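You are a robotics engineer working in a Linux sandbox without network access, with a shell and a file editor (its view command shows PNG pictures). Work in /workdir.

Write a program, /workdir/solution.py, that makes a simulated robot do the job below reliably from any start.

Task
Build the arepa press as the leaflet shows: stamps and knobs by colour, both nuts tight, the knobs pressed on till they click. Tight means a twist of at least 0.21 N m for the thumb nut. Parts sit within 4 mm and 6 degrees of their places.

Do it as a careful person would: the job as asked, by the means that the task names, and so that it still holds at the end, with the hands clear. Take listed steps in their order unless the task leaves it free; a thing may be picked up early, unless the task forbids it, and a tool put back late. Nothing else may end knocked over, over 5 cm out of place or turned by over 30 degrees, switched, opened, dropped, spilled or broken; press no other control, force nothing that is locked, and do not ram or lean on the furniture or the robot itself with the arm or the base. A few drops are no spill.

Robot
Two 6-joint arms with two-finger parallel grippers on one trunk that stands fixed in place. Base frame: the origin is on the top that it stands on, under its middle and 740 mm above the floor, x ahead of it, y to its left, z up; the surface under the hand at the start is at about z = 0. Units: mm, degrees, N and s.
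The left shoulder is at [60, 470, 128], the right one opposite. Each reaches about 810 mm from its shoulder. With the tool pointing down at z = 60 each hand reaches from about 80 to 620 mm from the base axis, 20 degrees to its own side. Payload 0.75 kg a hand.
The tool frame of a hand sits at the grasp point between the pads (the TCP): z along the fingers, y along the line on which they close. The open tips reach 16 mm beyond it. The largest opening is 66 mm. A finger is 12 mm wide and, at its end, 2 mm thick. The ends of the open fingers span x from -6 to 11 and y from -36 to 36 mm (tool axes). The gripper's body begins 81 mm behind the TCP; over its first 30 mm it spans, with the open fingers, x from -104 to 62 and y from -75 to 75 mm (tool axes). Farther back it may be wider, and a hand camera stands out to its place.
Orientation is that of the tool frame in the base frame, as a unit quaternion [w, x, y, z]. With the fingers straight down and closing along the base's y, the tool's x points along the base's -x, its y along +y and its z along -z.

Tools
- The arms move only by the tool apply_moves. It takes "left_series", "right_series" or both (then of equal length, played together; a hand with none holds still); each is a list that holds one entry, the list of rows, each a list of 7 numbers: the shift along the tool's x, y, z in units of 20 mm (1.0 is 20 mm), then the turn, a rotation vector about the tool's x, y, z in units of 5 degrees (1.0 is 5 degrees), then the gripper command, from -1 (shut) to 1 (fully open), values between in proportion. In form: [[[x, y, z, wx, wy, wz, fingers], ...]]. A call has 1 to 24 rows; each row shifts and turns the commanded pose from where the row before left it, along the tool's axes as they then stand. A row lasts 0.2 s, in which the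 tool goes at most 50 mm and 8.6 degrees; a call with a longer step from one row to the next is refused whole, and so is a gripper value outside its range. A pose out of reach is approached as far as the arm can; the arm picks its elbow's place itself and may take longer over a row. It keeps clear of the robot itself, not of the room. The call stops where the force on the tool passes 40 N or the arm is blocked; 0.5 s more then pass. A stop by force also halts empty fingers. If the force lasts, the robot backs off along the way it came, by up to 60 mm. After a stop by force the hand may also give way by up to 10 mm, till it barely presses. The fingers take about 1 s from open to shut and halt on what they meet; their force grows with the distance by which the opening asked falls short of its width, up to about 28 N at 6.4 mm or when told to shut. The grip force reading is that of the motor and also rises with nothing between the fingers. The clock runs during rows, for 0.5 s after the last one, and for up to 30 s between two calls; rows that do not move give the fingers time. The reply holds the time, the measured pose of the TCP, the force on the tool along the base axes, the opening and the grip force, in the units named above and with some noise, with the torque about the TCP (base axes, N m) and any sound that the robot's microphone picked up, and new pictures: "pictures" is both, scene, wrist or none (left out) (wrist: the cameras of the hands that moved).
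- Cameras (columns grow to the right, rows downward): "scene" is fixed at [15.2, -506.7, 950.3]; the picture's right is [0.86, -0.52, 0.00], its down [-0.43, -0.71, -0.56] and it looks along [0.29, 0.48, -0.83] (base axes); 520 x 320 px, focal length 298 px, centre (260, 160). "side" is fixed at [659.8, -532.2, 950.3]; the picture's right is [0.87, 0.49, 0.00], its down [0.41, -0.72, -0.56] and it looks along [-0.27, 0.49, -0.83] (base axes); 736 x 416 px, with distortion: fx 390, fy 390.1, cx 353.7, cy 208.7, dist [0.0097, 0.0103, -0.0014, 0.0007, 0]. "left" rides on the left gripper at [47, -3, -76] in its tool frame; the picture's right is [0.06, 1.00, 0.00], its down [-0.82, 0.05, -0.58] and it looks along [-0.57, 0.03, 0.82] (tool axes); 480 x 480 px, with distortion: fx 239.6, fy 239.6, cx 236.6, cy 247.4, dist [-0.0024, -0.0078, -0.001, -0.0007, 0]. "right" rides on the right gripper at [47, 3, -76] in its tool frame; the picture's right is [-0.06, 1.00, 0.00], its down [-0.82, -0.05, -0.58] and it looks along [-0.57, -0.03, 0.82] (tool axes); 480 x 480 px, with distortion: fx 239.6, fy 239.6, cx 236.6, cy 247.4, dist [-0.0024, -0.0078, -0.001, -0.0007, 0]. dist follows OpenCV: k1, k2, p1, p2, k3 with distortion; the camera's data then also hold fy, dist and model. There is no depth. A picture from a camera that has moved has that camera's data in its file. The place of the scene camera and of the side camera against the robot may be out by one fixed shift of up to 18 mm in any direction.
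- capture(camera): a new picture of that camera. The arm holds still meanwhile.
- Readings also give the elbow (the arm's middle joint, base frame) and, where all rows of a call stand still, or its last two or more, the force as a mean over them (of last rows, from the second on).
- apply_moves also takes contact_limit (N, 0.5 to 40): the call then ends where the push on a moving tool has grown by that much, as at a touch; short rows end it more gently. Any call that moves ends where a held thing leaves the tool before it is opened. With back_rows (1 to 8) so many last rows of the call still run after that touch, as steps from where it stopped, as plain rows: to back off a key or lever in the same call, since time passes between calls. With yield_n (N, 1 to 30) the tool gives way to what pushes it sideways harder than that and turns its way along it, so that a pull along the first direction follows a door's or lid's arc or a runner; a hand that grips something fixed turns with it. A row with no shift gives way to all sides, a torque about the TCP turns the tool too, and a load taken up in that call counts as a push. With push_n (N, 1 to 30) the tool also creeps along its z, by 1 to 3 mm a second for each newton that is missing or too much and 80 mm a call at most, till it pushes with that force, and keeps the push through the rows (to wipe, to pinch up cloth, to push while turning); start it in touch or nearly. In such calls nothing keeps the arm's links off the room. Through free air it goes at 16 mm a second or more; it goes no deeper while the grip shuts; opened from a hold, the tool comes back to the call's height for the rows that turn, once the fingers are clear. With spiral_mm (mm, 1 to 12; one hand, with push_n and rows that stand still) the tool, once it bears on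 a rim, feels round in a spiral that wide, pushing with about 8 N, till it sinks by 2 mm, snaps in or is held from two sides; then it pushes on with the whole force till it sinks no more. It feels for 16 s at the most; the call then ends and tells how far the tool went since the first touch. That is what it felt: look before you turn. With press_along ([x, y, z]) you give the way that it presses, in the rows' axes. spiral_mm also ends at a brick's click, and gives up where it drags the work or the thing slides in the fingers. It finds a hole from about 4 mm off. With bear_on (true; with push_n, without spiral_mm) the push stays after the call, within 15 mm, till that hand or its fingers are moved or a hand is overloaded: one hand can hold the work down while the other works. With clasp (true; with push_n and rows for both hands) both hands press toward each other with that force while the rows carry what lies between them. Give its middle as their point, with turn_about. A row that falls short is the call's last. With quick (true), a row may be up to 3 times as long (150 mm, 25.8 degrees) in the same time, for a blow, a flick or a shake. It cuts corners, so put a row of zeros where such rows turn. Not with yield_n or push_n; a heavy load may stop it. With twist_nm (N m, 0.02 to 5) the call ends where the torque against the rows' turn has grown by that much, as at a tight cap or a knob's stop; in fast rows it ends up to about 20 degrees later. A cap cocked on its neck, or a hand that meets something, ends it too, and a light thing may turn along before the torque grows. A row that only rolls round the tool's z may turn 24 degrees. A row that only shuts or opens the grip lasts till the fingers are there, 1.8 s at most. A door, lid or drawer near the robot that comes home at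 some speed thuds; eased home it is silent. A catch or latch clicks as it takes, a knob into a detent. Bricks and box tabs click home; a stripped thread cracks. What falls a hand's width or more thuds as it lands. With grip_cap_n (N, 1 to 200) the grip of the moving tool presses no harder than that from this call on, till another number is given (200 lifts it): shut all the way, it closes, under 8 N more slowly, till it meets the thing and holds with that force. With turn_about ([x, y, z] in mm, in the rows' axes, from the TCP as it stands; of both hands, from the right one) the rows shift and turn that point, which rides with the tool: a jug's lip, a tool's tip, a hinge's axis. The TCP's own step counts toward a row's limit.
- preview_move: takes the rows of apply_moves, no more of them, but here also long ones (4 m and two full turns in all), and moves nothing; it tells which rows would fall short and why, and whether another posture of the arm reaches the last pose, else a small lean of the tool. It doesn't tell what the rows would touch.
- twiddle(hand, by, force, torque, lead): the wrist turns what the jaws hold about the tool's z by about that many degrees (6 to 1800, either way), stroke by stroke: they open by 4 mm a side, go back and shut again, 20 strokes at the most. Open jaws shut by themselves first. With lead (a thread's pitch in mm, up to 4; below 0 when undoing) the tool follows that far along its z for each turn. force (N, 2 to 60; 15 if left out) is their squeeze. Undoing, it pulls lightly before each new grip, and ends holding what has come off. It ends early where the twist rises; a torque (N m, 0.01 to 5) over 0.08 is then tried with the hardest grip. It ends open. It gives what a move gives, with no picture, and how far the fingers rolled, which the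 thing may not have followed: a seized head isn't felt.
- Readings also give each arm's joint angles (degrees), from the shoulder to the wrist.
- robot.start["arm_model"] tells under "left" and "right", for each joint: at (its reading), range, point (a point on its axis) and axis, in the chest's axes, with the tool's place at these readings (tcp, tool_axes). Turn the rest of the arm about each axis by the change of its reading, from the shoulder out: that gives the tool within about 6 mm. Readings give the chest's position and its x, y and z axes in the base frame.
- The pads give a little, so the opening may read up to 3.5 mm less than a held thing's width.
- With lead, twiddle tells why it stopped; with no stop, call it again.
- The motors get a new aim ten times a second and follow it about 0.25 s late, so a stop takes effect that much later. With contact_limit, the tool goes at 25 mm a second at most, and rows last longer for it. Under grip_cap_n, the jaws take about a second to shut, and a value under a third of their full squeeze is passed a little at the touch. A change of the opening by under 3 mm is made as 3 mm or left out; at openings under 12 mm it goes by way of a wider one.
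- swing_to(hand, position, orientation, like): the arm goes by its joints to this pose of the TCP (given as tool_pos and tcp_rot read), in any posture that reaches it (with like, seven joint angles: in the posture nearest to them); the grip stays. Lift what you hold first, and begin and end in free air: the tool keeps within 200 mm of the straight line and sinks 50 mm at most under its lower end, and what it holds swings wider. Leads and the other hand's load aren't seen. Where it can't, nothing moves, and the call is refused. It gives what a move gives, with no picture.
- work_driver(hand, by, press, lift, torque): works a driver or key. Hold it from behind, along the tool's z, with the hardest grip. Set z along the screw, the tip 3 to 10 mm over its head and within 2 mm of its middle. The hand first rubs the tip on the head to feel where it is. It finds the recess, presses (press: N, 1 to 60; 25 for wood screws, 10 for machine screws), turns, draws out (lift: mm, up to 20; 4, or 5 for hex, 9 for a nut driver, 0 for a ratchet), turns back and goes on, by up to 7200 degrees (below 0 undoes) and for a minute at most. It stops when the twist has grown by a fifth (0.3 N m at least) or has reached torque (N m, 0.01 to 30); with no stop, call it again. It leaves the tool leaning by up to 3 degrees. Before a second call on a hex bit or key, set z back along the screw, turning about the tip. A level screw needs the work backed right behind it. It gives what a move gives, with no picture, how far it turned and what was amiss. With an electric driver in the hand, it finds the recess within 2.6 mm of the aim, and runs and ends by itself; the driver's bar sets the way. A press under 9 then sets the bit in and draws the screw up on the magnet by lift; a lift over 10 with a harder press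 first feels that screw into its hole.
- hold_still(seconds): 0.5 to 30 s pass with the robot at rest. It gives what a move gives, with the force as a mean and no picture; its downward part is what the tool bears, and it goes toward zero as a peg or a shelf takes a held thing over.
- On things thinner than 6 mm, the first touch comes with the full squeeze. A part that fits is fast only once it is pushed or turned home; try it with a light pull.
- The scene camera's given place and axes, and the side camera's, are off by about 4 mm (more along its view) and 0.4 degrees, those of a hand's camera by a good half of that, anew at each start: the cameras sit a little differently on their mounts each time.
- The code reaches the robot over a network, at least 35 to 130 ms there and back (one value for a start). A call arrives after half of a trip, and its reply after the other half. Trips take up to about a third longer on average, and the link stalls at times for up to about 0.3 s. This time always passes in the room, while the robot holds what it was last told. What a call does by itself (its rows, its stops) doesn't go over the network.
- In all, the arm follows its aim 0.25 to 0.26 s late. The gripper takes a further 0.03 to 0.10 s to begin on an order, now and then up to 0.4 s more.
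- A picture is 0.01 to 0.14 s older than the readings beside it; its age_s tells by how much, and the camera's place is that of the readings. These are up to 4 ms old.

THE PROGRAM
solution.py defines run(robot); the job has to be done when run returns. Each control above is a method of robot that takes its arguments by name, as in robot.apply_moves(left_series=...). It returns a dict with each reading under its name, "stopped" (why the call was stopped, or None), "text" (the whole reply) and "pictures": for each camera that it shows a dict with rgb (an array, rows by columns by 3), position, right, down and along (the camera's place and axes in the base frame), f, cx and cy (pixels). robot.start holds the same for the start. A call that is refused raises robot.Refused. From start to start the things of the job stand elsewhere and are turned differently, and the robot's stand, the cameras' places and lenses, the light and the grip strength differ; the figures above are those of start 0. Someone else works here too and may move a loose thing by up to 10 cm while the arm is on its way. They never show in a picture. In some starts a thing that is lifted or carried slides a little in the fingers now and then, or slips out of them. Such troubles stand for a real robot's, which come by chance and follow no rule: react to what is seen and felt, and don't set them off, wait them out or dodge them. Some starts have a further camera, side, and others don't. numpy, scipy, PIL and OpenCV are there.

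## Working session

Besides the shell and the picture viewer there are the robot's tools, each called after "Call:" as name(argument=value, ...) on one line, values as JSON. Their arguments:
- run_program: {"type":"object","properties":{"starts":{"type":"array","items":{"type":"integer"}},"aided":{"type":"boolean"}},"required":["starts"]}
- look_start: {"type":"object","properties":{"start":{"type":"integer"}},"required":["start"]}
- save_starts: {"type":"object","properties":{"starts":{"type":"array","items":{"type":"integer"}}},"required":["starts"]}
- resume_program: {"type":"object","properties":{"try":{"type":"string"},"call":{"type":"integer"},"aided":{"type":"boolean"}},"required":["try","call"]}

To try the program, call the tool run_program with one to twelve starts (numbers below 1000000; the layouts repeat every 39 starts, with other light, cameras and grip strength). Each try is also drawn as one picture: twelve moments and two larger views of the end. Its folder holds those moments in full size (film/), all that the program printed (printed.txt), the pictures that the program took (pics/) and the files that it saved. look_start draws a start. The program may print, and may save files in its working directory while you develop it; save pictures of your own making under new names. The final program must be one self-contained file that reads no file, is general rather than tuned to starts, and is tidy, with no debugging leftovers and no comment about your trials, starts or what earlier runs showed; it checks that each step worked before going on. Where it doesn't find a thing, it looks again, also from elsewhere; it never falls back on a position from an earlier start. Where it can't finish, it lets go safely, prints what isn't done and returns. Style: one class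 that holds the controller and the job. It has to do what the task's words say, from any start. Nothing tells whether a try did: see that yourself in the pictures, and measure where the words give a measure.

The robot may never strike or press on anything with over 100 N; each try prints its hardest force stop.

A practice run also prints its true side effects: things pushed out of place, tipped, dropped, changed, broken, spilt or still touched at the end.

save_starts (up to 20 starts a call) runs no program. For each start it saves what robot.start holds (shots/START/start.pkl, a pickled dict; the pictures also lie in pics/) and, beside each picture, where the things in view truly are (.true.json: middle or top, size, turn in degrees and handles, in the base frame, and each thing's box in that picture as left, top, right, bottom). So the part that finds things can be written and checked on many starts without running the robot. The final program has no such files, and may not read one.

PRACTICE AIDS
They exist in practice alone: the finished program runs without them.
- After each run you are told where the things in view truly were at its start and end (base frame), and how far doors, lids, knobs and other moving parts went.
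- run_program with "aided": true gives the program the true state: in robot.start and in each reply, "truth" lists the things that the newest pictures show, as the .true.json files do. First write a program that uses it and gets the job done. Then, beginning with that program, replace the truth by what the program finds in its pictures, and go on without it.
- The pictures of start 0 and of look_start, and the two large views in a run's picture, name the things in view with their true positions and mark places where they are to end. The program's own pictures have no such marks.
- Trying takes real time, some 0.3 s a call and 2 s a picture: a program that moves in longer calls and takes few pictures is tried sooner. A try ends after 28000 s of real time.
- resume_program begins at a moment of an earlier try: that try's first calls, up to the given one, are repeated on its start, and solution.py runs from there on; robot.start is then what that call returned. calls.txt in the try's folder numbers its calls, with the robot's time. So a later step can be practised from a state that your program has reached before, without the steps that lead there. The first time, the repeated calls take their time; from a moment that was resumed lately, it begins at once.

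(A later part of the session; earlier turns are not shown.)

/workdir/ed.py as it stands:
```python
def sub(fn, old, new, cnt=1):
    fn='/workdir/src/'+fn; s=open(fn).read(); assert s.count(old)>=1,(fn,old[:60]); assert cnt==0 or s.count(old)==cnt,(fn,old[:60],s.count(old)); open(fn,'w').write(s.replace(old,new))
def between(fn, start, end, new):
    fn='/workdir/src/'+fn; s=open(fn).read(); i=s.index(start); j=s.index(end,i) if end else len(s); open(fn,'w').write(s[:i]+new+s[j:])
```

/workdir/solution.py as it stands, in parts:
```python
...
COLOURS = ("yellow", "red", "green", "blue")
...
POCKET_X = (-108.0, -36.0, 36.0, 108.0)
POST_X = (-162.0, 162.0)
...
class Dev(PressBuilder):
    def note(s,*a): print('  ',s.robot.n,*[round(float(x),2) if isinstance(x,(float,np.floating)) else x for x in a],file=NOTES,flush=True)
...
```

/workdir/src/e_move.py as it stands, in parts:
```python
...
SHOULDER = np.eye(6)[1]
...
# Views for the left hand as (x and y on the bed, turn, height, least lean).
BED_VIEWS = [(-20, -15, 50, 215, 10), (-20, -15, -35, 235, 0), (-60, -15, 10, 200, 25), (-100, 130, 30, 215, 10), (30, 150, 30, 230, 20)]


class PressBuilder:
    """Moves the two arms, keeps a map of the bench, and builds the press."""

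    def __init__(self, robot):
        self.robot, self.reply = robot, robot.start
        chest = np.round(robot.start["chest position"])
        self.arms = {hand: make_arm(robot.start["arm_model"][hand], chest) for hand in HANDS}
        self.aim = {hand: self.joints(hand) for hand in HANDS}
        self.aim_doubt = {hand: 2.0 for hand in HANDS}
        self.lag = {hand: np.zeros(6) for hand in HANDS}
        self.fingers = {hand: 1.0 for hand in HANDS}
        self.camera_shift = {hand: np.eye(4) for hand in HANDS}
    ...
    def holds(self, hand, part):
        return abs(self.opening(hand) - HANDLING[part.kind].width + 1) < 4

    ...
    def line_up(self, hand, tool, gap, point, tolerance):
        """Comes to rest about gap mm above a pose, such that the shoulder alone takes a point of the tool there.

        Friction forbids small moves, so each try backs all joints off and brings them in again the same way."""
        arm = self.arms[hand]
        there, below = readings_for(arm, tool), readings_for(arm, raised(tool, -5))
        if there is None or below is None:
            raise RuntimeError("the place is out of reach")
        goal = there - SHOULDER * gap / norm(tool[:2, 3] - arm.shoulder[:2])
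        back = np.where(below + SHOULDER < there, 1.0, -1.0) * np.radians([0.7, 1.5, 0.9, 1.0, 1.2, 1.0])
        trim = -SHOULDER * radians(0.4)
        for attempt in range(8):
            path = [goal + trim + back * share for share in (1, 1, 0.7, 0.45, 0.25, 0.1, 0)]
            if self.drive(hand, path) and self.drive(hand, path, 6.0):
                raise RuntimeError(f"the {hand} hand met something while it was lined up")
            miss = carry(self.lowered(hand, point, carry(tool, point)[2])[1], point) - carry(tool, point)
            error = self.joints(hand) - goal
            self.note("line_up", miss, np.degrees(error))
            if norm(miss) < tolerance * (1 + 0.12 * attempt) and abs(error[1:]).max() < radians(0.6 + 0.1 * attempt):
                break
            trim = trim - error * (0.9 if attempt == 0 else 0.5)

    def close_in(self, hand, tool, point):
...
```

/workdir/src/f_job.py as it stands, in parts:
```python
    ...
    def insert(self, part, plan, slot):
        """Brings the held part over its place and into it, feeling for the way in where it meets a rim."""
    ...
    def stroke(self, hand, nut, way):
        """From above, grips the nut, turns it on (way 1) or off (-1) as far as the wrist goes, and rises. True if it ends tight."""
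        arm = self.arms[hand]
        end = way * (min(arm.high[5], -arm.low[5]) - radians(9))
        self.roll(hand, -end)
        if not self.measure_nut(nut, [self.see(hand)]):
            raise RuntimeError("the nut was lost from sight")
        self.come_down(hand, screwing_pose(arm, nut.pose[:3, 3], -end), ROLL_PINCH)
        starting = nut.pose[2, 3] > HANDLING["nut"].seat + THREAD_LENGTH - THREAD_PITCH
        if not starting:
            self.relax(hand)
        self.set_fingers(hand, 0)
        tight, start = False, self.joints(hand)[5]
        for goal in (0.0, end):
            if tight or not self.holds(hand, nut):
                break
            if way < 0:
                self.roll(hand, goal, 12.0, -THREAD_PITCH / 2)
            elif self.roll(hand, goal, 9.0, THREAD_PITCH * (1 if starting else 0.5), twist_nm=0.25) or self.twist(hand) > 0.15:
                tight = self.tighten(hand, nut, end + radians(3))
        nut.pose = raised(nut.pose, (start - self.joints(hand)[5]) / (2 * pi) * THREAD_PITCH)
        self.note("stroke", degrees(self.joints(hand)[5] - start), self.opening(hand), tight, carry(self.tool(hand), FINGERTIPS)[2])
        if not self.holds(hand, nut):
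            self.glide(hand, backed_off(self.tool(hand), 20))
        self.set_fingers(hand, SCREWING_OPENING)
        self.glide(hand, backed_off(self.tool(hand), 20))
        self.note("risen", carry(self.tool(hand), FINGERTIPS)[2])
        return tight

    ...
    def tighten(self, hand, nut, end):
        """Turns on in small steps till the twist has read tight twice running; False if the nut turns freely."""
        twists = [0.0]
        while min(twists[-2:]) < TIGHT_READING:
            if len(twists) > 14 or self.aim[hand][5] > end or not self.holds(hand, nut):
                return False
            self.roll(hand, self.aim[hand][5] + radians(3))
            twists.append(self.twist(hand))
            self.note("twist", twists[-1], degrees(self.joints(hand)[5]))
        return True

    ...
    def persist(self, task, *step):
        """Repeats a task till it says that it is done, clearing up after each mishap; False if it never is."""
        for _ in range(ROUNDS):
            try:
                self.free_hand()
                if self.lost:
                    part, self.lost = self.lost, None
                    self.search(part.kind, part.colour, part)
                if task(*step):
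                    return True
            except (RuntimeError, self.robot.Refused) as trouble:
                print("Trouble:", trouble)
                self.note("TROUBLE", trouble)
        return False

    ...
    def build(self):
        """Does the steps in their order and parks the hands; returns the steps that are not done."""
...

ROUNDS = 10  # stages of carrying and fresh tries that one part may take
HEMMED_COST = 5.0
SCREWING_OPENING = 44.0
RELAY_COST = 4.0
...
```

```bash
cd /workdir && cat > tmp/e1.py <<'E'
import sys; sys.path.insert(0,'.')
from ed import *
sub('e_move.py','''        trim = -SHOULDER * radians(0.4)
        for attempt in range(8):
            path = [goal + trim + back * share for share in (1, 1, 0.7, 0.45, 0.25, 0.1, 0)]
''','''        path = [goal - SHOULDER * radians(0.4) + back * share for share in (1, 1, 0.7, 0.45, 0.25, 0.1, 0)]
        for attempt in range(8):
''')
sub('e_move.py','''            trim = trim - error * (0.9 if attempt == 0 else 0.5)
''','''            self.aim[hand] = self.aim[hand] + error * (0.9 if attempt == 0 else 0.5)
''')
sub('f_job.py','''            if tight or not self.holds(hand, nut):
                break
''','''            if not self.holds(hand, nut):
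                break
''')
sub('f_job.py','''                tight = self.tighten(hand, nut, end + radians(3))
''','''                tight = self.tighten(hand, nut, end + radians(3))
                break
''')
sub('f_job.py','''            if len(twists) > 14 or self.aim[hand][5] > end or not self.holds(hand, nut):
                return False
''','''            turns_freely = len(twists) > 14 or (len(twists) > 4 and max(twists[-4:]) < 0.15)
            if turns_freely or self.aim[hand][5] > end or not self.holds(hand, nut):
                return False
''')
E
python tmp/e1.py && cat src/b_view.py
```

```text
# ---------------------------------------------------------------- pictures

COLOURS = ("yellow", "red", "green", "blue")


def make_view(picture, tool_read):
    """A hand camera's picture with its lens, its given mount on the tool and its feature maps."""
    u, _, vt = np.linalg.svd(np.array([picture["right"], picture["down"], picture["along"]]).T)
    rgb = cv2.GaussianBlur(picture["rgb"].astype(np.float32), (0, 0), 0.7)
    rgb *= 160 / max(float(np.percentile(rgb[:190:4, ::4, 1], 65)), 20.0)
    return SimpleNamespace(
        rgb=rgb, maps={}, mount=inv(tool_read) @ pose(picture["position"], u @ vt),
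        focal=np.array([picture["f"], picture.get("fy", picture["f"])]),
        centre=np.array([picture["cx"], picture["cy"]]), dist=np.array(picture.get("dist", np.zeros(5)), float),
        free=np.ones(rgb.shape[:2], np.uint8))


def altered(view, **changes):
    return SimpleNamespace(**{**vars(view), "free": view.free.copy(), **changes})


def feature(view, name):
    """A map that is high on things of the named look; a clear edge in it is a step of about 0.3."""
    if name not in view.maps:
        r, g, b = cv2.split(view.rgb)
        top = np.maximum(np.maximum(r, g), b) + 15
        view.maps[name] = {
            "yellow": lambda: (np.minimum(r * 0.8, g) - b - np.maximum(0, 0.6 * r - g)) / top,
            "red": lambda: (r - np.maximum(1.6 * g - 0.6 * b, b)) / top,
            "green": lambda: (g - np.maximum(r, b)) / top * 1.3,
            "blue": lambda: (b - np.maximum(r, g * 0.9)) / top,
            "steel": lambda: (b - r) / top * 2,
            "hollow": lambda: -np.log(b + 25),
            "dark": lambda: -top / 160,
        }[name]()
    return view.maps[name]


def distort(view, x, y):
    k1, k2, p1, p2, k3 = view.dist
    r2 = np.minimum(x * x + y * y, 3.0)
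    gain = 1 + r2 * (k1 + r2 * (k2 + r2 * k3))
    return np.stack([x * gain + 2 * p1 * x * y + p2 * (r2 + 2 * x * x),
                     y * gain + p1 * (r2 + 2 * y * y) + 2 * p2 * x * y], -1)


def project(view, points):
    X = (np.asarray(points, float) - view.camera[:3, 3]) @ view.camera[:3, :3]
    depth = np.maximum(X[..., 2], 2.0)
    return distort(view, X[..., 0] / depth, X[..., 1] / depth) * view.focal + view.centre


def pixel_ray(view, pixel):
    seen = (np.asarray(pixel, float) - view.centre) / view.focal
    ray = view.camera[:3, :3] @ np.r_[2 * seen - distort(view, *seen), 1.0]
    return ray / norm(ray)


def lift_pixel(view, pixel, height):
    """The point at this height that a pixel shows; None if the pixel looks too level or upward."""
    ray = pixel_ray(view, pixel)
    return None if ray[2] > -0.25 else view.camera[:3, 3] + ray * (height - view.camera[2, 3]) / ray[2]


def sample(image, uv, interpolation=cv2.INTER_LINEAR, border=cv2.BORDER_REPLICATE):
    uv = np.asarray(uv, np.float32)
    grid = uv.reshape(-1, uv.shape[-2] if uv.ndim > 2 else 1, 2)
    values = cv2.remap(image, grid, None, interpolation, borderMode=border)
    return values.reshape(uv.shape[:-1] + image.shape[2:])


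def level_grid(x0, x1, y0, y1, z, cell):
    x, y = np.meshgrid(np.arange(x0, x1, cell), np.arange(y0, y1, cell), indexing="ij")
    return np.stack([x, y, np.full_like(x, z)], -1).astype(float)


def visible(mask, uv):
    return sample(mask, uv, cv2.INTER_NEAREST, cv2.BORDER_CONSTANT) > 0


def cover(mask, view, points, margin=3):
    """Clears the mask where a convex body with these corners stands in the picture."""
    hull = cv2.convexHull(np.clip(project(view, points), -3000, 3000).round().astype(np.int32))
    cv2.fillConvexPoly(mask, hull, 0)
    if margin:
        cv2.polylines(mask, [hull], True, 0, 2 * margin)


# ---------------------------------------------------------------- fitting shapes to edges

def circle(centre, radius, count=24):
    """Points and directions of a level circle, with its inside on the left."""
    a = np.arange(count) * 2 * pi / count
    return (np.stack([np.cos(a), np.sin(a), 0 * a], 1) * radius + centre,
            np.stack([-np.sin(a), np.cos(a), 0 * a], 1))


def segment(start, end, spacing):
    start, end = np.array(start, float), np.array(end, float)
    count = max(2, int(norm(end - start) / spacing))
    along = (np.arange(count)[:, None] + 0.5) / count
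    return start + (end - start) * along, np.tile((end - start) / norm(end - start), (count, 1))


def rectangle(x0, x1, y0, y1, z, spacing):
    corners = [(x0, y0, z), (x1, y0, z), (x1, y1, z), (x0, y1, z)]
    sides = [segment(corners[i], corners[(i + 1) % 4], spacing) for i in range(4)]
    return np.vstack([side[0] for side in sides]), np.vstack([side[1] for side in sides])


def silhouette(view, T, corners, spacing=3.0):
    """Points and directions along the outline of a convex body, as this view sees it at the pose T."""
    uv = project(view, carry(T, corners)).astype(np.float32)
    order = cv2.convexHull(uv, clockwise=True, returnPoints=False).ravel()
    order = np.r_[order, order[0]]
    run = np.r_[0, np.cumsum(norm(np.diff(uv[order], axis=0), axis=1))]
    at = np.linspace(0, run[-1], int(np.clip(run[-1] / spacing, 24, 90)), endpoint=False)
    points = np.stack([np.interp(at, run, corners[order, k]) for k in range(3)], 1)
    directions = np.roll(points, -1, 0) - np.roll(points, 1, 0)
    return points, directions / np.maximum(norm(directions, axis=1), 1e-6)[:, None]


def edge_response(view, look, uv, normal, offsets):
    """How strongly an edge of this look shows at each offset (px) along each point's outward normal."""
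    image = view.rgb if look == "any" else feature(view, look)
    side = np.stack([-normal[:, 1], normal[:, 0]], 1)[:, None]

    def profile(shift):
        at = uv[:, None] + normal[:, None] * (offsets + shift)[:, None]
        return sum(sample(image, at + k * side) for k in (-1, 0, 1)) / 3

    blur_shift = -0.7 if look == "hollow" else 0.0
    step = profile(blur_shift - 0.8) - profile(blur_shift + 0.8)
    return norm(step, axis=-1) / 200 if look == "any" else step


def edges_in_view(view, T, edges):
    """Of a list of (look, points, directions), the points that can be seen, with their pixels and normals."""
    for look, points, directions in edges:
        world = carry(T, points)
        uv = project(view, world)
        along = project(view, world + directions @ T[:3, :3].T * 0.2) - uv
        normal = np.stack([-along[:, 1], along[:, 0]], 1) / np.maximum(norm(along, axis=1), 1e-6)[:, None]
        seen = visible(view.free, uv)
        if seen.any():
            yield look, points[seen], uv[seen], normal[seen]


def match_edges(view, T, edges, reach):
    """For each model point in view: the point, the nearest clear edge within reach px, its normal and strength."""
    offsets = np.arange(-reach - 0.5, reach + 0.51, 0.5)
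    found = []
    for look, points, uv, normal in edges_in_view(view, T, edges):
        response = edge_response(view, look, uv, normal, offsets)
        inner = response[:, 1:-1]
        peaks = np.where((inner >= response[:, :-2]) & (inner >= response[:, 2:]) & (inner > 0), inner, 0)
        best = (np.sqrt(peaks) * (1 - 0.5 * (offsets[1:-1] / reach) ** 2)).argmax(1)
        rows = np.arange(len(best))
        before, peak, after = (response[rows, best + k] for k in range(3))
        fine = np.clip(0.5 * (before - after) / np.minimum(before - 2 * peak + after, -1e-9), -1, 1)
        found.append((points, uv + normal * (offsets[best + 1] + 0.5 * fine)[:, None], normal, peaks[rows, best]))
    return [np.concatenate(column) for column in zip(*found)]


def edge_slopes(view, world, normal, pivot):
    """How far (px) each point moves along its normal for a unit of each component of a step."""
    across = (project(view, world + np.vstack([np.zeros(3), np.eye(3) * 0.05])[:, None]) * normal).sum(-1)
    slope = (across[1:] - across[0]).T / 0.05
    return np.column_stack([slope, np.cross(world - pivot, slope)])


def scan_pose(views, guess, model, ways, pivot):
    """Tries steps along the given ways, as (component, reach, count), in all combinations; returns the pose with the most edges."""
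    shares = np.array(list(itertools.product(*[np.linspace(-1, 1, count) for _, _, count in ways])))
    units = np.array([np.eye(6)[k] * (reach if k < 3 else radians(reach)) for k, reach, _ in ways])
    offsets = np.arange(-40, 40.1, 0.5)
    for scale in (1.0, 0.3):
        steps, score = shares * scale @ units, np.zeros(len(shares))
        for view in views:
            for look, points, uv, normal in edges_in_view(view, guess, model(view, guess)):
                response = np.maximum(edge_response(view, look, uv, normal, offsets), 1e-4).astype(np.float32)
                response = np.tanh(response / 0.06) * (response / cv2.dilate(response, np.ones((1, 7)))) ** 2
                moved = steps @ edge_slopes(view, carry(guess, points), normal, pivot).T
                index = np.clip((moved + 40.25) * 2, 0, len(offsets) - 1).astype(int)
                score += response[np.arange(len(uv)), index].sum(1) - 0.06 * len(uv) * scale * norm(shares, axis=1)
        guess = nudged(guess, steps[score.argmax()], pivot)
    return guess


def fit_pose(views, guess, model, spread, reaches, pivot=None, start=None):
    """Moves a model from its guessed pose till its edges lie on those of the pictures.

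    model(view, T) gives the edges; spread is the guess's uncertainty (shift, and turn about the pivot).
    The result holds the pose, how many points were in view, the share of them that found their edge,
    and the information that the pictures gave about the step."""
    pivot = guess[:3, 3] if pivot is None else pivot
    step = np.zeros(6) if start is None else step_between(guess, start, pivot)
    for reach in reaches:
        T = nudged(guess, step, pivot)
        matched = [(view, match_edges(view, T, model(view, T), reach)) for view in views]
        matched = [(view, matches) for view, matches in matched if matches]
        if sum(len(matches[0]) for _, matches in matched) < 10:
            return SimpleNamespace(pose=guess, count=0, support=0.0, information=np.zeros((6, 6)))
        strength = np.concatenate([matches[3] for _, matches in matched])
        trust = np.clip(strength / 0.05 - 0.5, 0, 1) / (0.5 + 0.15 * reach) ** 2
        for _ in range(3):
            T, rows = nudged(guess, step, pivot), []
            for view, (points, edge, normal, _) in matched:
                world = carry(T, points)
                rows.append(np.column_stack([edge_slopes(view, world, normal, pivot + step[:3]),
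                                             ((project(view, world) - edge) * normal).sum(1)]))
            J, miss = np.vstack(rows)[:, :6], np.vstack(rows)[:, 6]
            weight = trust / (1 + (miss / (0.5 * reach)) ** 2) ** 2
            information = J.T @ (J * weight[:, None])
            step = step - np.linalg.solve(information + np.diag(spread ** -2.0), J.T @ (weight * miss) + step / spread ** 2)
    hits = (abs(miss) < 1.2) & (strength > 0.04)
    return SimpleNamespace(pose=nudged(guess, step, pivot), count=len(hits), support=hits.mean(), information=information)


def spread_of(shift, turn_deg):
    return np.r_[np.broadcast_to(shift, 3), np.radians(np.broadcast_to(turn_deg, 3))].astype(float)
```

```bash
cd /workdir && cat src/c_shapes.py
```

```text
# ---------------------------------------------------------------- shapes

PLATE_Z = 21.0
POCKET_X = (-108.0, -36.0, 36.0, 108.0)
POST_X = (-162.0, 162.0)
LABEL_Y = -42.05

BED_EDGES = (
    [(colour, *rectangle(x - 29.75, x + 29.75, LABEL_Y - 8.4, LABEL_Y + 8.4, PLATE_Z, 5)) for colour, x in zip(COLOURS, POCKET_X)]
    + [("any", *circle((x, 0, PLATE_Z), 29.0)) for x in POCKET_X]
    + [("any", *rectangle(-180, 180, -54, 50, PLATE_Z, 7))])


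BRIDGE_SIZE = (360.0, 34.0, 12.0)
BRIDGE_HOLES = POST_X[:1] + POCKET_X + POST_X[1:]
BRIDGE_TOP = rectangle(-180, 180, -17, 17, 12, 6)
BRIDGE_EDGES = [("any", *BRIDGE_TOP)] + [("any", *circle((x, 0, 12), 6.0, 12)) for x in BRIDGE_HOLES]

LABEL_ROW = np.array([(x, LABEL_Y, PLATE_Z) for x in POCKET_X])
# The leaflet stands on a slope; its frame lies on the bench, in the middle of its foot. It shows four coloured discs.
LEAFLET_ROW = np.array([(x, 26.5, 46.0) for x in (47.0, 83.0, 119.0, 155.0)])
LEAFLET_HALF_WIDTH, LEAFLET_HEIGHT, LEAFLET_SLOPE = 212.0, 270.0, radians(60)
LEAFLET_EDGES = [(look, points @ rot_x(LEAFLET_SLOPE).T, directions @ rot_x(LEAFLET_SLOPE).T) for look, points, directions in
                 [(colour, *circle((x, 53, 0), 11, 16)) for colour, x in zip(COLOURS, LEAFLET_ROW[:, 0])]
                 + [("any", *rectangle(-210, 211, 7, 309, 0, 25))]]

# The round parts, each as convex pieces given by (radius, height) steps. A part's frame is in the middle of its foot.
PROFILES = {
    "ring": [[(28, 0), (28, 28)]],
    "stamp": [[(24, 0), (24, 13), (23, 14)], [(10, 14), (10, 44)], [(5, 44), (5, 112)]],
    "sleeve": [[(12, 0), (12, 55)]],
    "nut": [[(14.3, 4), (15.3, 5.5), (15.3, 16), (14.3, 17.5)], [(9, 0), (9, 4)]],
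    "knob": [[(16, 0), (16, 12)], [(15, 12), (19, 16), (19, 23), (13, 30)]],
}
BODIES = {kind: [np.vstack([circle((0, 0, z), r, 32)[0] for r, z in piece]) for piece in pieces] for kind, pieces in PROFILES.items()}
# The tilts (degrees) at which a part that has fallen over comes to rest; the first is on its side.
FALLEN_TILTS = {"ring": (90,), "stamp": (101,), "sleeve": (90,), "nut": (90, 180), "knob": (76, 180)}
SUNK_STAMP = [np.vstack([circle((0, 0, z), 24.5, 32)[0] for z in (27.9, 28)])]
BODIES["bridge"] = [np.array(list(itertools.product((-180.0, 180.0), (-17.0, 17.0), (0.0, 12.0))))]
RING_MOUTH = circle((0, 0, 27.5), 25.6, 64)
NUT_INSERT = circle((0, 0, 18), 5.6, 24)
# What shows only from below, as (look, points, directions): the nut's brass boss and the knob's hole.
UNDERSIDES = {kind: (look, points, -directions) for kind, look, (points, directions) in (
    ("nut", "yellow", circle((0, 0, 0), 9.7, 30)), ("knob", "dark", circle((0, 0, 0), 4.5, 24)))}


def resting(kind, spot, yaw, tilt):
    """The pose of a part that rests over a spot at this tilt (degrees), with its top toward the yaw direction."""
    R = rot_z(yaw) @ rot_y(radians(tilt))
    body = np.vstack(BODIES[kind]) @ R.T
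    return pose(spot - (*(body.min(0) + body.max(0))[:2] / 2, body[:, 2].min()), R)


def ring_edges(view, T, sunk=False):
    """Both edges of a ring's rim, and what can be seen of its foot from inside and, unless it is sunk, from outside."""
    eye = carry(inv(T), view.camera[:3, 3])
    edges = [("any", *circle((0, 0, 27.4), radius, 44)) for radius in (25.7, 27.6)]
    points, directions = circle((0, 0, 0), 25.7, 64)
    seen = norm((points + (eye - points) * 28 / eye[2])[:, :2], axis=1) < 23.7
    edges.append(("any", points[seen], directions[seen]))
    points, directions = circle((0, 0, 0), 27.9, 64)
    seen = ((eye - points) * points).sum(1) > 110
    edges.append(("any", points[seen & (not sunk)], directions[seen & (not sunk)]))
    return [edge for edge in edges if len(edge[1])]


def ring_rims(view, T):
    """The rims of a ring that lies any way up, where they stand out: the near one, and the far one where it faces the eye."""
    eye, edges = carry(inv(T), view.camera[:3, 3]), []
    for z in (0, 28):
        points, directions = circle((0, 0, z), 27.7, 64)
        facing = ((eye - points) * points)[:, :2].sum(1) > 7 * norm(eye)
        seen = (facing | ((eye[2] - z) * (z - 14) > 4 * norm(eye))) & (carry(T, points)[:, 2] > 20)
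        edges.append(("any", points[seen], directions[seen]))
    return [edge for edge in edges if len(edge[1])]


def look_of(kind, colour):
    return colour or ("steel" if kind == "ring" else "dark")


def part_model(kind, colour, state="loose"):
    """The function that gives a part's edges in a view, when it is loose, fallen, held or fitted."""
    if (kind, state) == ("ring", "fallen"):
        return ring_rims
    if kind == "ring":
        return lambda view, T: [("hollow", *RING_MOUTH)] if state == "loose" else ring_edges(view, T, state == "fitted")
    if kind == "bridge":
        return lambda *_: BRIDGE_EDGES
    pieces = SUNK_STAMP if (kind, state) == ("stamp", "fitted") else BODIES[kind][:2]
    looks = ("dark", "yellow") if kind == "nut" else [look_of(kind, colour)] * 2

    def outline(view, T):
        eye = carry(inv(T), view.camera[:3, 3])
        edges = [("yellow", *NUT_INSERT)] if kind == "nut" and state != "loose" and eye[2] > 0.5 * norm(eye) else []
        if kind in UNDERSIDES and eye[2] < -0.4 * norm(eye):
            edges.append(UNDERSIDES[kind])
        for look, piece in zip(looks, pieces):
            points, directions = silhouette(view, T, piece)
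            keep = np.ones(len(points), bool)
            for other in pieces:
                if other is not piece:
                    keep &= ~inside_outline(project(view, carry(T, other)), project(view, carry(T, points)))
            edges.append((look, points[keep], directions[keep]))
        return [edge for edge in edges if len(edge[1])]

    return outline


def inside_outline(corners, uv):
    hull = cv2.convexHull(corners.astype(np.float32), clockwise=False)[:, 0]
    sides, to_point = np.roll(hull, -1, 0) - hull, uv[:, None] - hull
    return (sides[:, 0] * to_point[..., 1] - sides[:, 1] * to_point[..., 0] > -0.7 * norm(sides, axis=1)).all(1)


def finger_outline(opening, side):
    """Corners of one finger's outline in the tool frame: outer back, tip (three corners), inner back."""
    corners = np.array([(12.1, 13.1, -7.9), (7.4, 1.6, 17.1), (7.4, 0, 17.1), (-2.5, 0, 17), (-17.1, 4, -23)])
    return (corners + (0, opening / 2, 0)) * (1, side, 1)


def finger_edges(opening):
    edges = []
    for side in (1, -1):
        corners = finger_outline(opening, side)
        for i in (0, 2, 3):
            points, directions = segment(corners[i], corners[i + 1], norm(corners[i] - corners[i + 1]) / 14.5)
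            edges.append(("dark", points[2:-2], directions[2:-2] * side))
    return edges


def hide_fingers(view, tool, opening):
    for side in (1, -1):
        root = (np.array([(19.6, 31.5, -48), (-36, 9, -75), (-42, 120, -75), (14, 120, -27), (14, 25, -27)])
                + (0, opening / 2, 0)) * (1, side, 1)
        cover(view.free, view, carry(tool, np.vstack([finger_outline(opening, side), root[:3]])))
        cover(view.free, view, carry(tool, root))


# ---------------------------------------------------------------- finding things

def look_mask(view, look):
    image = feature(view, look)
    mask = (image > (np.median(image[:190:4, ::4]) + 0.09 if look == "steel" else -0.48 if look == "dark" else 0.2)).astype(np.uint8)
    return cv2.morphologyEx(mask, cv2.MORPH_CLOSE, np.ones((3, 3))) & view.free


def blobs(view, look, least):
    """Centre (px) and area of each patch with this look that lies clear of the fingers."""
    _, _, stats, centres = cv2.connectedComponentsWithStats(look_mask(view, look))
    return [(centre, area) for centre, area in zip(centres[1:], stats[1:, cv2.CC_STAT_AREA]) if area > least]


def colour_rows(view, marks):
    """Poses of a thing that bears a yellow, red, green and blue mark in a row, with the marks seen and their pixels."""
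    spots = []
    for index, colour in enumerate(COLOURS):
        points = [lift_pixel(view, centre, marks[0, 2]) for centre, _ in blobs(view, colour, 30)]
        spots.append([(index, point) for point in points if point is not None][:12])
    rows = []
    for row in itertools.chain(itertools.product(*spots), itertools.product(*spots[:3]), itertools.product(*spots[1:])):
        seen, points = marks[[index for index, _ in row]], np.array([point for _, point in row])
        x = seen[:, 0] - seen[:, 0].mean()
        along = x @ points / (x @ x)
        cost = norm(points - points.mean(0) - np.outer(x, along), axis=1).max() / np.ptp(x) * 3 + abs(norm(along) - 1)
        if cost < 0.6 and along[1] < -0.7 * norm(along):
            R = rot_z(atan2(along[1], along[0]))
            rows.append(SimpleNamespace(cost=cost - 0.1 * len(row), pose=pose(points.mean(0) - R @ seen.mean(0), R),
                                        marks=seen, pixels=project(view, points)))
    return sorted(rows, key=lambda row: row.cost)


def find_bed(view):
    """Looks for the bed by its labels, without trust in the camera's pose. Returns its pose in this view, or None."""
    pivot, spread = view.camera[:3, 3], spread_of(10, 3)
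    for row in colour_rows(view, LABEL_ROW)[:3]:
        def misses(step):
            seen = project(view, carry(nudged(row.pose, step * spread, pivot), row.marks))
            return np.r_[(seen - row.pixels).ravel() / 2, step]

        guess = nudged(row.pose, least_squares(misses, np.zeros(6), loss="soft_l1").x * spread, pivot)
        bed = fit_bed(view, guess, spread, 8)
        if bed is not None:
            return bed
    return None


def fit_bed(view, guess, spread, reach, least=50):
    """The bed as this view has it, or None. What that tells about the arm is kept with the view."""
    pivot = view.camera[:3, 3]
    rough = fit_pose([view], guess, lambda *_: BED_EDGES[:4], spread, (reach, reach, 0.6 * reach), pivot)
    fit = fit_pose([view], guess, lambda *_: BED_EDGES, spread, (0.7 * reach, 3, 2, 1.5), pivot, rough.pose)
    view.bed_fit = fit
    if fit.count * fit.support < least or fit.support < 0.7:
        return None
    doubt = inv(fit.information / 4 + np.diag(spread_of(100, 30) ** -2.0)) + np.diag(spread_of(0.6, 0.15) ** 2)
    view.fix = SimpleNamespace(hand=view.hand, joints=view.joints, mount=view.mount, root=np.linalg.cholesky(inv(doubt)).T,
                               camera_in_bed=inv(fit.pose) @ view.camera)
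    return fit.pose


def find_moved_bed(view, last):
    """The bed in a view whose camera is trusted, some way from where it last was; or None."""
    slid = scan_pose([view], last, lambda *_: BED_EDGES[:4], [(0, 16, 17), (1, 16, 17), (5, 6, 13)], view.tool[:3, 3])
    for guess in [slid] + [row.pose for row in colour_rows(view, LABEL_ROW)[:3]]:
        bed = fit_bed(view, guess, spread_of((6, 6, 2), (0.4, 0.4, 2)), 8)
        if bed is not None:
            return bed
    return None


def find_leaflet(views, bed):
    """The leaflet's pose from its row of coloured discs, or None."""
    rows = [row for view in views for row in colour_rows(view, LEAFLET_ROW)[:3] if carry(inv(bed), row.pose[:3, 3])[1] > 70]
    fits = []
    for row in sorted(rows, key=lambda row: row.cost)[:8]:
        discs = carry(row.pose, LEAFLET_ROW.mean(0))
        near = [view for view in views if norm(view.camera[:3, 3] - discs) < 480]
        fits.append(fit_pose(near, row.pose, lambda *_: LEAFLET_EDGES, spread_of((15, 15, 0.1), (0.01, 0.01, 4)), (10, 8, 5, 3), discs))
    best = max(fits, key=lambda fit: fit.support, default=None)
    return best.pose if best and best.support > 0.35 else None


def ring_spots(view):
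    """Places on the bench where this view shows a dark hollow as wide as a ring."""
    x, y = view.camera[:2, 3]
    grid = level_grid(x - 400, x + 400, y - 400, y + 400, 27.5, 2.0)
    uv = project(view, grid)
    coloured = cv2.dilate(np.max([look_mask(view, colour) for colour in COLOURS], axis=0), np.ones((5, 5)))
    hollow, seen = sample(feature(view, "hollow"), uv), visible(view.free & (1 - coloured), uv)
    slopes = np.gradient(hollow)
    size = np.hypot(*slopes) + 0.04
    offsets = np.mgrid[-15:16, -15:16] * 2.0
    radius = np.hypot(*offsets) + 1e-6
    band = np.exp(-((radius - 25.0) / 1.5) ** 2)
    score = sum(cv2.filter2D(slope / size * seen, -1, -offset / radius * band / band.sum()) for slope, offset in zip(slopes, offsets))
    return [grid[i, j] * (1, 1, 0) for i, j in np.argwhere((score > 0.22) & (score == cv2.dilate(score, np.ones((15, 15)))))]


def blob_spots(view, kind, colour):
    """Places on the bench where this view shows a patch of the part's colour and about its size."""
    body, spots = BODIES[kind][0] if kind == "stamp" else np.vstack(BODIES[kind]), []
    for centre, area in blobs(view, look_of(kind, colour), 40):
        point = lift_pixel(view, centre, np.ptp(body[:, 2]) / 2 + 2 * (kind == "stamp"))
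        if point is not None and norm(point - view.camera[:3, 3]) < 520:
            outline = cv2.convexHull(project(view, body + point * (1, 1, 0)).astype(np.float32))
            if 0.4 < area / cv2.contourArea(outline) < 1.9:
                spots.append(point * (1, 1, 0))
    return spots


def sight_part(view, kind, colour, spot, spread=(6, 6, 1.0), reach_mm=5.0):
    """Fits a round part that stands upright near the spot. The result's quality is near 1 for a true find."""
    model = part_model(kind, colour)
    reach = float(np.clip(reach_mm * view.focal[0] / norm(spot - view.camera[:3, 3]), 3, 12))
    fit = fit_pose([view], pose(spot), model, spread_of(spread, 0.2), (reach, 0.6 * reach, 2.5, 2))
    if kind == "ring" and 0.3 < fit.support < 0.8:  # its inner wall may mirror something bright
        fit.support = max(fit.support, fit_pose([view], fit.pose, ring_edges, spread_of(1, 0.2), (2.5, 2, 1.5)).support)
    share_in_view = fit.count / sum(len(edge[1]) for edge in model(view, fit.pose))
    fit.quality = fit.support * min(1.0, 0.3 + share_in_view)
    return fit


def find_round_parts(views, kind, colour, allowed):
    """All upright parts of one kind on the bench, best first, as (score, position). allowed(spot) screens places."""
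    groups = []
    for view in views:
        for spot in ring_spots(view) if kind == "ring" else blob_spots(view, kind, colour):
            if not allowed(spot):
                continue
            fit = sight_part(view, kind, colour, spot)
            if fit.quality > 0.6:
                group = next((group for group in groups if norm(group[0][1] - fit.pose[:3, 3]) < 16), None)
                if group is None:
                    groups.append(group := [])
                group.append((fit.quality ** 4 * min(fit.count, 60) / 60, fit.pose[:3, 3] * (1, 1, 0)))
    found = [(max(score for score, _ in group) + 0.1 * sum(score for score, _ in group),
              np.average([spot for _, spot in group], axis=0, weights=[score ** 3 for score, _ in group])) for group in groups]
    return sorted(found, key=lambda item: -item[0])


def patches(view, kind, colour):
    """Centres (px) of the patches that have about the size of this part, whichever way it lies, with their places on the bench."""
    extent = np.ptp(np.vstack(BODIES[kind][:2]), axis=0)
    found = []
    for centre, area in blobs(view, look_of(kind, colour), 40):
        point = lift_pixel(view, centre, 42.0 if kind == "ring" else 18.0)
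        if point is not None and norm(point - view.camera[:3, 3]) < 480:
            depth = (point - view.camera[:3, 3]) @ view.camera[:3, 2]
            size = area * (depth / view.focal[0]) ** 2 * depth / norm(point - view.camera[:3, 3])
            if 0.28 < size / (extent[0] * extent.max()) < 1.4:
                found.append((centre, point))
    return found


def stray_spots(views, kind, colour):
    """Places where several of the views show a patch like this part; those seen most often come first."""
    points = np.array([point for view in views for _, point in patches(view, kind, colour)]).reshape(-1, 3)
    spots = []
    while len(points):
        near = norm(points[:, None] - points, axis=2) < 22
        group = near[near.sum(1).argmax()]
        spots.append(points[group].mean(0))
        points = points[~group]
    return spots


def crossing(views, pixels, near):
    """The point at which the rays through one pixel of each view meet; in doubt, the one nearest to a guess."""
    system = np.diag([1e-3, 1e-3, 0.01])
    aim = system @ near
    for view, pixel in zip(views, pixels):
        ray = pixel_ray(view, pixel)
        across = np.eye(3) - np.outer(ray, ray)
        system, aim = system + across, aim + across @ view.camera[:3, 3]
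    return np.linalg.solve(system, aim)


def painted(view, T, pieces):
    """The mask of a body's convex pieces in a view, and its centre (px)."""
    mask = np.ones_like(view.free)
    for piece in pieces:
        cover(mask, view, carry(T, piece), 0)
    mask = (1 - mask) & view.free
    moments = cv2.moments(mask)
    return mask, np.array([moments["m10"], moments["m01"]]) / max(moments["m00"], 1)


def fit_stray(views, kind, colour, spot):
    """Fits a part that lies any way up near a spot, in close views from several sides. None if they don't show it."""
    showing, centres = [], []
    for view in views:
        centre, point = min(patches(view, kind, colour), key=lambda patch: norm(patch[1] - spot), default=(None, None))
        if centre is not None and norm(point - spot) < 35:
            showing, centres = showing + [view], centres + [centre]
    if len(showing) < 2:
        return None
    middle, masks = crossing(showing, centres, spot), [look_mask(view, look_of(kind, colour)) for view in showing]
    pieces, guesses = BODIES[kind][:1 if kind == "nut" else 2], []
    for tilt in (0, 180, 40, 76, 101, 140):
        for yaw in range(0, 360, 15 if tilt % 180 else 360):
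            R = rot_z(radians(yaw)) @ rot_y(radians(tilt))
            T = pose(middle - R @ UP * 15, R)
            T = pose(middle - crossing(showing, [painted(view, T, pieces)[1] for view in showing], spot)) @ T
            paints = [painted(view, T, pieces)[0] for view in showing]
            guesses.append((sum(2 * cv2.countNonZero(paint & mask) - cv2.countNonZero(paint) for paint, mask in zip(paints, masks)), T))
    model, fits = part_model(kind, colour, "fallen"), []
    for _, guess in guesses[:2] + sorted(guesses[2:], key=lambda guess: -guess[0])[:8]:
        fit = fit_pose(showing, guess, model, spread_of(5, 12), (7, 5, 3, 2), middle)
        singly = [fit_pose([view], fit.pose, model, spread_of(1.0, 0.1), (2.5, 2), middle) for view in showing]
        fit.support = sum(one.count * one.support for one in singly) / max(1, sum(one.count for one in singly))
        fits.append(fit)
    best = max(fits, key=lambda fit: fit.count * (fit.support - 0.45))
    best.pose = settled(kind, best.pose)
    return best if best.support > 0.58 and best.count > 40 else None


def settled(kind, T):
    """A seen pose with its y axis level; if it is near one in which the part rests on the bench, that one."""
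    if kind in ("ring", "sleeve") and T[2, 2] < 0:
        T = T @ pose(UP * PROFILES[kind][0][-1][1], rot_x(pi))
    yaw, tilt, body = atan2(T[1, 2], T[0, 2]), tilt_deg(T), carry(T, np.vstack(BODIES[kind]))
    rest = min((0,) + FALLEN_TILTS[kind], key=lambda rest: abs(rest - tilt))
    if body[:, 2].min() < 6 and abs(rest - tilt) < (35 if kind == "nut" else 16):
        return resting(kind, (body.min(0) + body.max(0)) * (0.5, 0.5, 0), yaw, rest)
    return pose(T[:3, 3], rot_z(yaw) @ rot_y(radians(tilt)))


def find_bridge(views, allowed):
    """The bridge, as the longest band of steel on the bench, fitted in all views; None if there is none."""
    cell = 3.0
    grid = level_grid(-60, 720, -510, 510, 18.0, cell)
    total, weight = np.zeros(grid.shape[:2]), np.full(grid.shape[:2], 1e-3)
    for view in views:
        uv, steel = project(view, grid), feature(view, "steel")
        near = visible(view.free, uv) * np.clip(2 - norm(grid - view.camera[:3, 3], axis=-1) / 300, 0, 1)
        total += near * np.clip(sample(steel, uv) - np.median(steel[:190:4, ::4]), -0.1, 0.3)
        weight += near
    evidence = (total / weight * allowed(grid)).astype(np.float32)
    x, y = np.mgrid[-66:67, -66:67] * cell
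    best = (0.0, None)
    for yaw in np.radians(np.arange(-180, 0, 2)):
        along, across = abs(x * cos(yaw) + y * sin(yaw)), abs(y * cos(yaw) - x * sin(yaw))
        bar, around = (along < 180) & (across < 16), (along < 195) & (across < 33)
        score = cv2.filter2D(evidence, -1, (bar / bar.sum() - (around & ~bar) / (around & ~bar).sum()).astype(np.float32),
                             borderType=cv2.BORDER_CONSTANT)
        if score.max() > best[0]:
            best = (score.max(), pose(grid.reshape(-1, 3)[score.argmax()] - 12 * UP, rot_z(yaw)))
    if best[0] < 0.06:
        return None
    fits = [fit_bridge(views, raised(best[1], height) @ pose(R=rot_x(radians(roll))), spread_of(6, 3))
            for height, roll in ((-6, 0), (6, 0), (0, 22), (0, -22))]
    fit = max(fits, key=lambda fit: fit.support - 0.005 * tilt_deg(fit.pose))
    return fit if fit.support > 0.45 else None


def fit_bridge(views, guess, spread):
    """Fits the bridge: first its sides, then its place along them by the dark holes, then all together."""
    views = [view for view in views if norm(view.camera[:3, 3] - guess[:3, 3]) < 480]
    rough = fit_pose(views, guess, lambda *_: [("steel", *BRIDGE_TOP)], spread, (8, 6, 4)).pose
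    slides = np.arange(-60.0, 61.0)
    probes = np.array([[[(x + slide + aside, 0, 12) for aside in (-11, -3, 3, 11)] for x in BRIDGE_HOLES] for slide in slides])
    score = -1e-3 * abs(slides)
    for view in views:
        uv = project(view, carry(rough, probes))
        contrast = sample(feature(view, "hollow"), uv) @ (-0.5, 0.5, 0.5, -0.5)
        score += (np.clip(contrast, -0.2, 1.0) * visible(view.free, uv).all(-1)).sum(1)
    slide = pose((slides[score.argmax()], 0, 0))
    return fit_pose(views, guess @ slide, lambda *_: BRIDGE_EDGES, spread, (3, 2, 2), start=rough @ slide)


def find_clutter(views):
    """Points of the middle of the bench at which all views see something other than its bare top."""
    grid = level_grid(30, 680, -480, 480, 6.0, 6.0).reshape(-1, 3)
    bare = np.zeros(len(grid), bool)
    for view in views:
        shade = feature(view, "hollow")
        sharp = cv2.dilate(np.hypot(*np.gradient(cv2.GaussianBlur(shade, (0, 0), 0.8))), np.ones((9, 9)))
        uv = project(view, grid)
        bare |= visible(view.free, uv) & (norm(grid - view.camera[:3, 3], axis=1) < 430) & (sample(sharp, uv) < 0.025)
    return grid[~bare]


def calibrate(arms, fixes):
    """Sets the errors of both arms so that all their sights of the bed agree; returns the bed's pose."""
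    count = len(ERROR_SIZE)

    def unpack(x):
        errors = {hand: x[3 + i * count:3 + (i + 1) * count] * ERROR_SIZE for i, hand in enumerate(arms)}
        return pose((x[0], x[1], 0), rot_z(x[2] / 200)), errors

    def misses(x, trust):
        bed, errors = unpack(x)
        out = [x[3:]]
        for fix, weight in zip(fixes, trust):
            camera = true_pose(arms[fix.hand], fix.joints, errors[fix.hand]) @ fix.mount
            out.append(weight * fix.root @ step_between(bed @ fix.camera_in_bed, camera, camera[:3, 3]))
        return np.concatenate(out)

    middle = np.median([true_pose(arms[fix.hand], fix.joints) @ fix.mount @ inv(fix.camera_in_bed) for fix in fixes], axis=0)
    x = np.r_[middle[:2, 3], heading(middle) * 200, np.concatenate([arm.error / ERROR_SIZE for arm in arms.values()])]
    trust = np.ones(len(fixes))
    for _ in range(3):
        x = least_squares(misses, x, args=(trust,), max_nfev=4).x
        left = misses(x, np.ones(len(fixes)))[2 * count:].reshape(-1, 6)
        trust = 1 / (1 + (left ** 2).sum(1) / 25)
    bed, errors = unpack(x)
    for hand, arm in arms.items():
        arm.error = errors[hand]
    arm.misses = left
    return bed


KIT = ([("bridge", None, 1)] + [(kind, colour, 1) for kind in ("stamp", "knob") for colour in COLOURS]
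       + [("ring", None, 4), ("sleeve", None, 2), ("nut", None, 2)])
LEAST_SCORE = {"ring": 0.6, "stamp": 0.25, "knob": 0.25, "sleeve": 0.25, "nut": 0.3}


def has_fallen(part):
    return part.kind != "bridge" and tilt_deg(part.pose) > 20


def new_part(kind, colour, where):
    """A part on the map. Its aim is the x of the place on the bed that it is meant for, and its slot the same once it is there."""
    return SimpleNamespace(kind=kind, colour=colour, pose=where, slot=None, aim=None, hand=None, in_hand=None)
```

```bash
cd /workdir && cat > tmp/e2.py <<'E'
import sys; sys.path.insert(0,'.')
from ed import *
s=open('src/f_job.py').read()
i=s.index('\n\nROUNDS = 10')
open('src/f_job.py','w').write(s[:i])
sub('e_move.py','''(30, 150, 30, 230, 20)]

''','''(30, 150, 30, 230, 20)]

# The leaflet's steps, as (kind, colour, x of the place on the bed).
STEPS = ([("ring", None, x) for x in POCKET_X] + [("stamp", colour, x) for colour, x in zip(COLOURS, POCKET_X)]
         + [("sleeve", None, x) for x in POST_X] + [("bridge", None, 0.0)] + [("nut", None, x) for x in POST_X]
         + [("knob", colour, x) for colour, x in zip(COLOURS, POCKET_X)])
ROUNDS = 10  # stages of carrying and fresh tries that one step may take
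RELAY_COST = 4.0  # what it costs a plan to set a part down on the way
HEMMED_COST = 5.0  # a part is set aside early if the press would make its grip this much dearer
SCREWING_OPENING = 44.0
THREAD_PITCH, THREAD_LENGTH = 1.25, 7.5
TIGHT_READING = 0.38  # N m: the 0.21 asked for, the wrist's own friction, and a margin

''')
sub('f_job.py','''            except (RuntimeError, self.robot.Refused) as trouble:
                print("Trouble:", trouble)
                self.note("TROUBLE", trouble)
''','''            except Exception as trouble:  # whatever it is, nothing may be left in the hand
                print("Trouble:", trouble)
                self.note("TROUBLE", trouble, "" if isinstance(trouble, RuntimeError) else traceback.format_exc())
''')
E
python tmp/e2.py
cat > src/y_run.txt <<'E'


def run(robot):
    not_done = PressBuilder(robot).build()
    for kind, colour, slot in not_done:
        print("Not done:", *filter(None, (colour, kind)), f"at x = {slot:.0f} mm on the bed")
    if not not_done:
        print("The press is built.")
E
cat > mkf <<'E'
#!/bin/bash
# the final build: no notes
cd /workdir; cat src/[a-f]_*.py src/y_run.txt | grep -v -E '^\s*(self\.note\(|self\.show\(|arm\.misses = |view\.bed_fit = )' > solution.py; python -m py_compile solution.py; cp solution.py final_copy.py
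E
chmod +x mkf; ./mkf; python -m pyflakes solution.py 2>&1 | head; wc solution.py; awk 'length>140' solution.py | wc -l; grep -n "note\|show(" solution.py
cat > tmp/unused.py <<'E'
import ast,re,collections
src=open('/workdir/solution.py').read(); t=ast.parse(src)
loads=collections.Counter()
for n in ast.walk(t):
    if isinstance(n,ast.Name) and isinstance(n.ctx,ast.Load): loads[n.id]+=1
    if isinstance(n,ast.Attribute) and isinstance(n.ctx,ast.Load): loads['.'+n.attr]+=1
for n in t.body:
    if isinstance(n,ast.FunctionDef) and not loads[n.name]: print('func',n.name)
    if isinstance(n,ast.Assign):
        for x in ast.walk(n):
            if isinstance(x,ast.Name) and isinstance(x.ctx,ast.Store) and not loads[x.id] and x.id!='_': print('const',x.id)
    if isinstance(n,(ast.Import,ast.ImportFrom)):
        for a in n.names:
            if not loads[a.asname or a.name]: print('import',a.name)
    if isinstance(n,ast.ClassDef):
        for m in n.body:
            if isinstance(m,ast.FunctionDef) and not loads['.'+m.name]: print('method',m.name)
for f in ast.walk(t):
    if isinstance(f,ast.FunctionDef):
        l={x.id for x in ast.walk(f) if isinstance(x,ast.Name) and isinstance(x.ctx,ast.Load)}
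        s={x.id for x in ast.walk(f) if isinstance(x,ast.Name) and isinstance(x.ctx,ast.Store)}|{a.arg for a in f.args.args}
        if s-l-{'_','self'}: print('local',f.name,s-l-{'_','self'})
    if isinstance(f,ast.Attribute) and isinstance(f.ctx,ast.Store) and not loads['.'+f.attr]: print('attr',f.attr)
import builtins
defined={x.id for x in ast.walk(t) if isinstance(x,ast.Name) and isinstance(x.ctx,ast.Store)}|{x.name for x in ast.walk(t) if isinstance(x,(ast.FunctionDef,ast.ClassDef,ast.ExceptHandler))}|{x.arg for x in ast.walk(t) if isinstance(x,ast.arg)}|{a.asname or a.name for x in ast.walk(t) if isinstance(x,(ast.Import,ast.ImportFrom)) for a in x.names}|set(dir(builtins))
print('undefined',[k for k in loads if k[0]!='.' and loads[k] and k not in defined])
E
python tmp/unused.py
```

```text
python3.13: No module named pyflakes
  1980  12875 102125 solution.py
0
const BRIDGE_SIZE
method __init__
undefined []
```

```bash
cd /workdir && python - <<'E'
from ed import *
sub('c_shapes.py','''

BRIDGE_SIZE = (360.0, 34.0, 12.0)
''','''
''')
E
./mk; grep -n -B3 -A2 "^BRIDGE_HOLES" solution.py
```

```text
415-    + [("any", *circle((x, 0, PLATE_Z), 29.0)) for x in POCKET_X]
416-    + [("any", *rectangle(-180, 180, -54, 50, PLATE_Z, 7))])
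417-
418:BRIDGE_HOLES = POST_X[:1] + POCKET_X + POST_X[1:]
419-BRIDGE_TOP = rectangle(-180, 180, -17, 17, 12, 6)
420-BRIDGE_EDGES = [("any", *BRIDGE_TOP)] + [("any", *circle((x, 0, 12), 6.0, 12)) for x in BRIDGE_HOLES]
```

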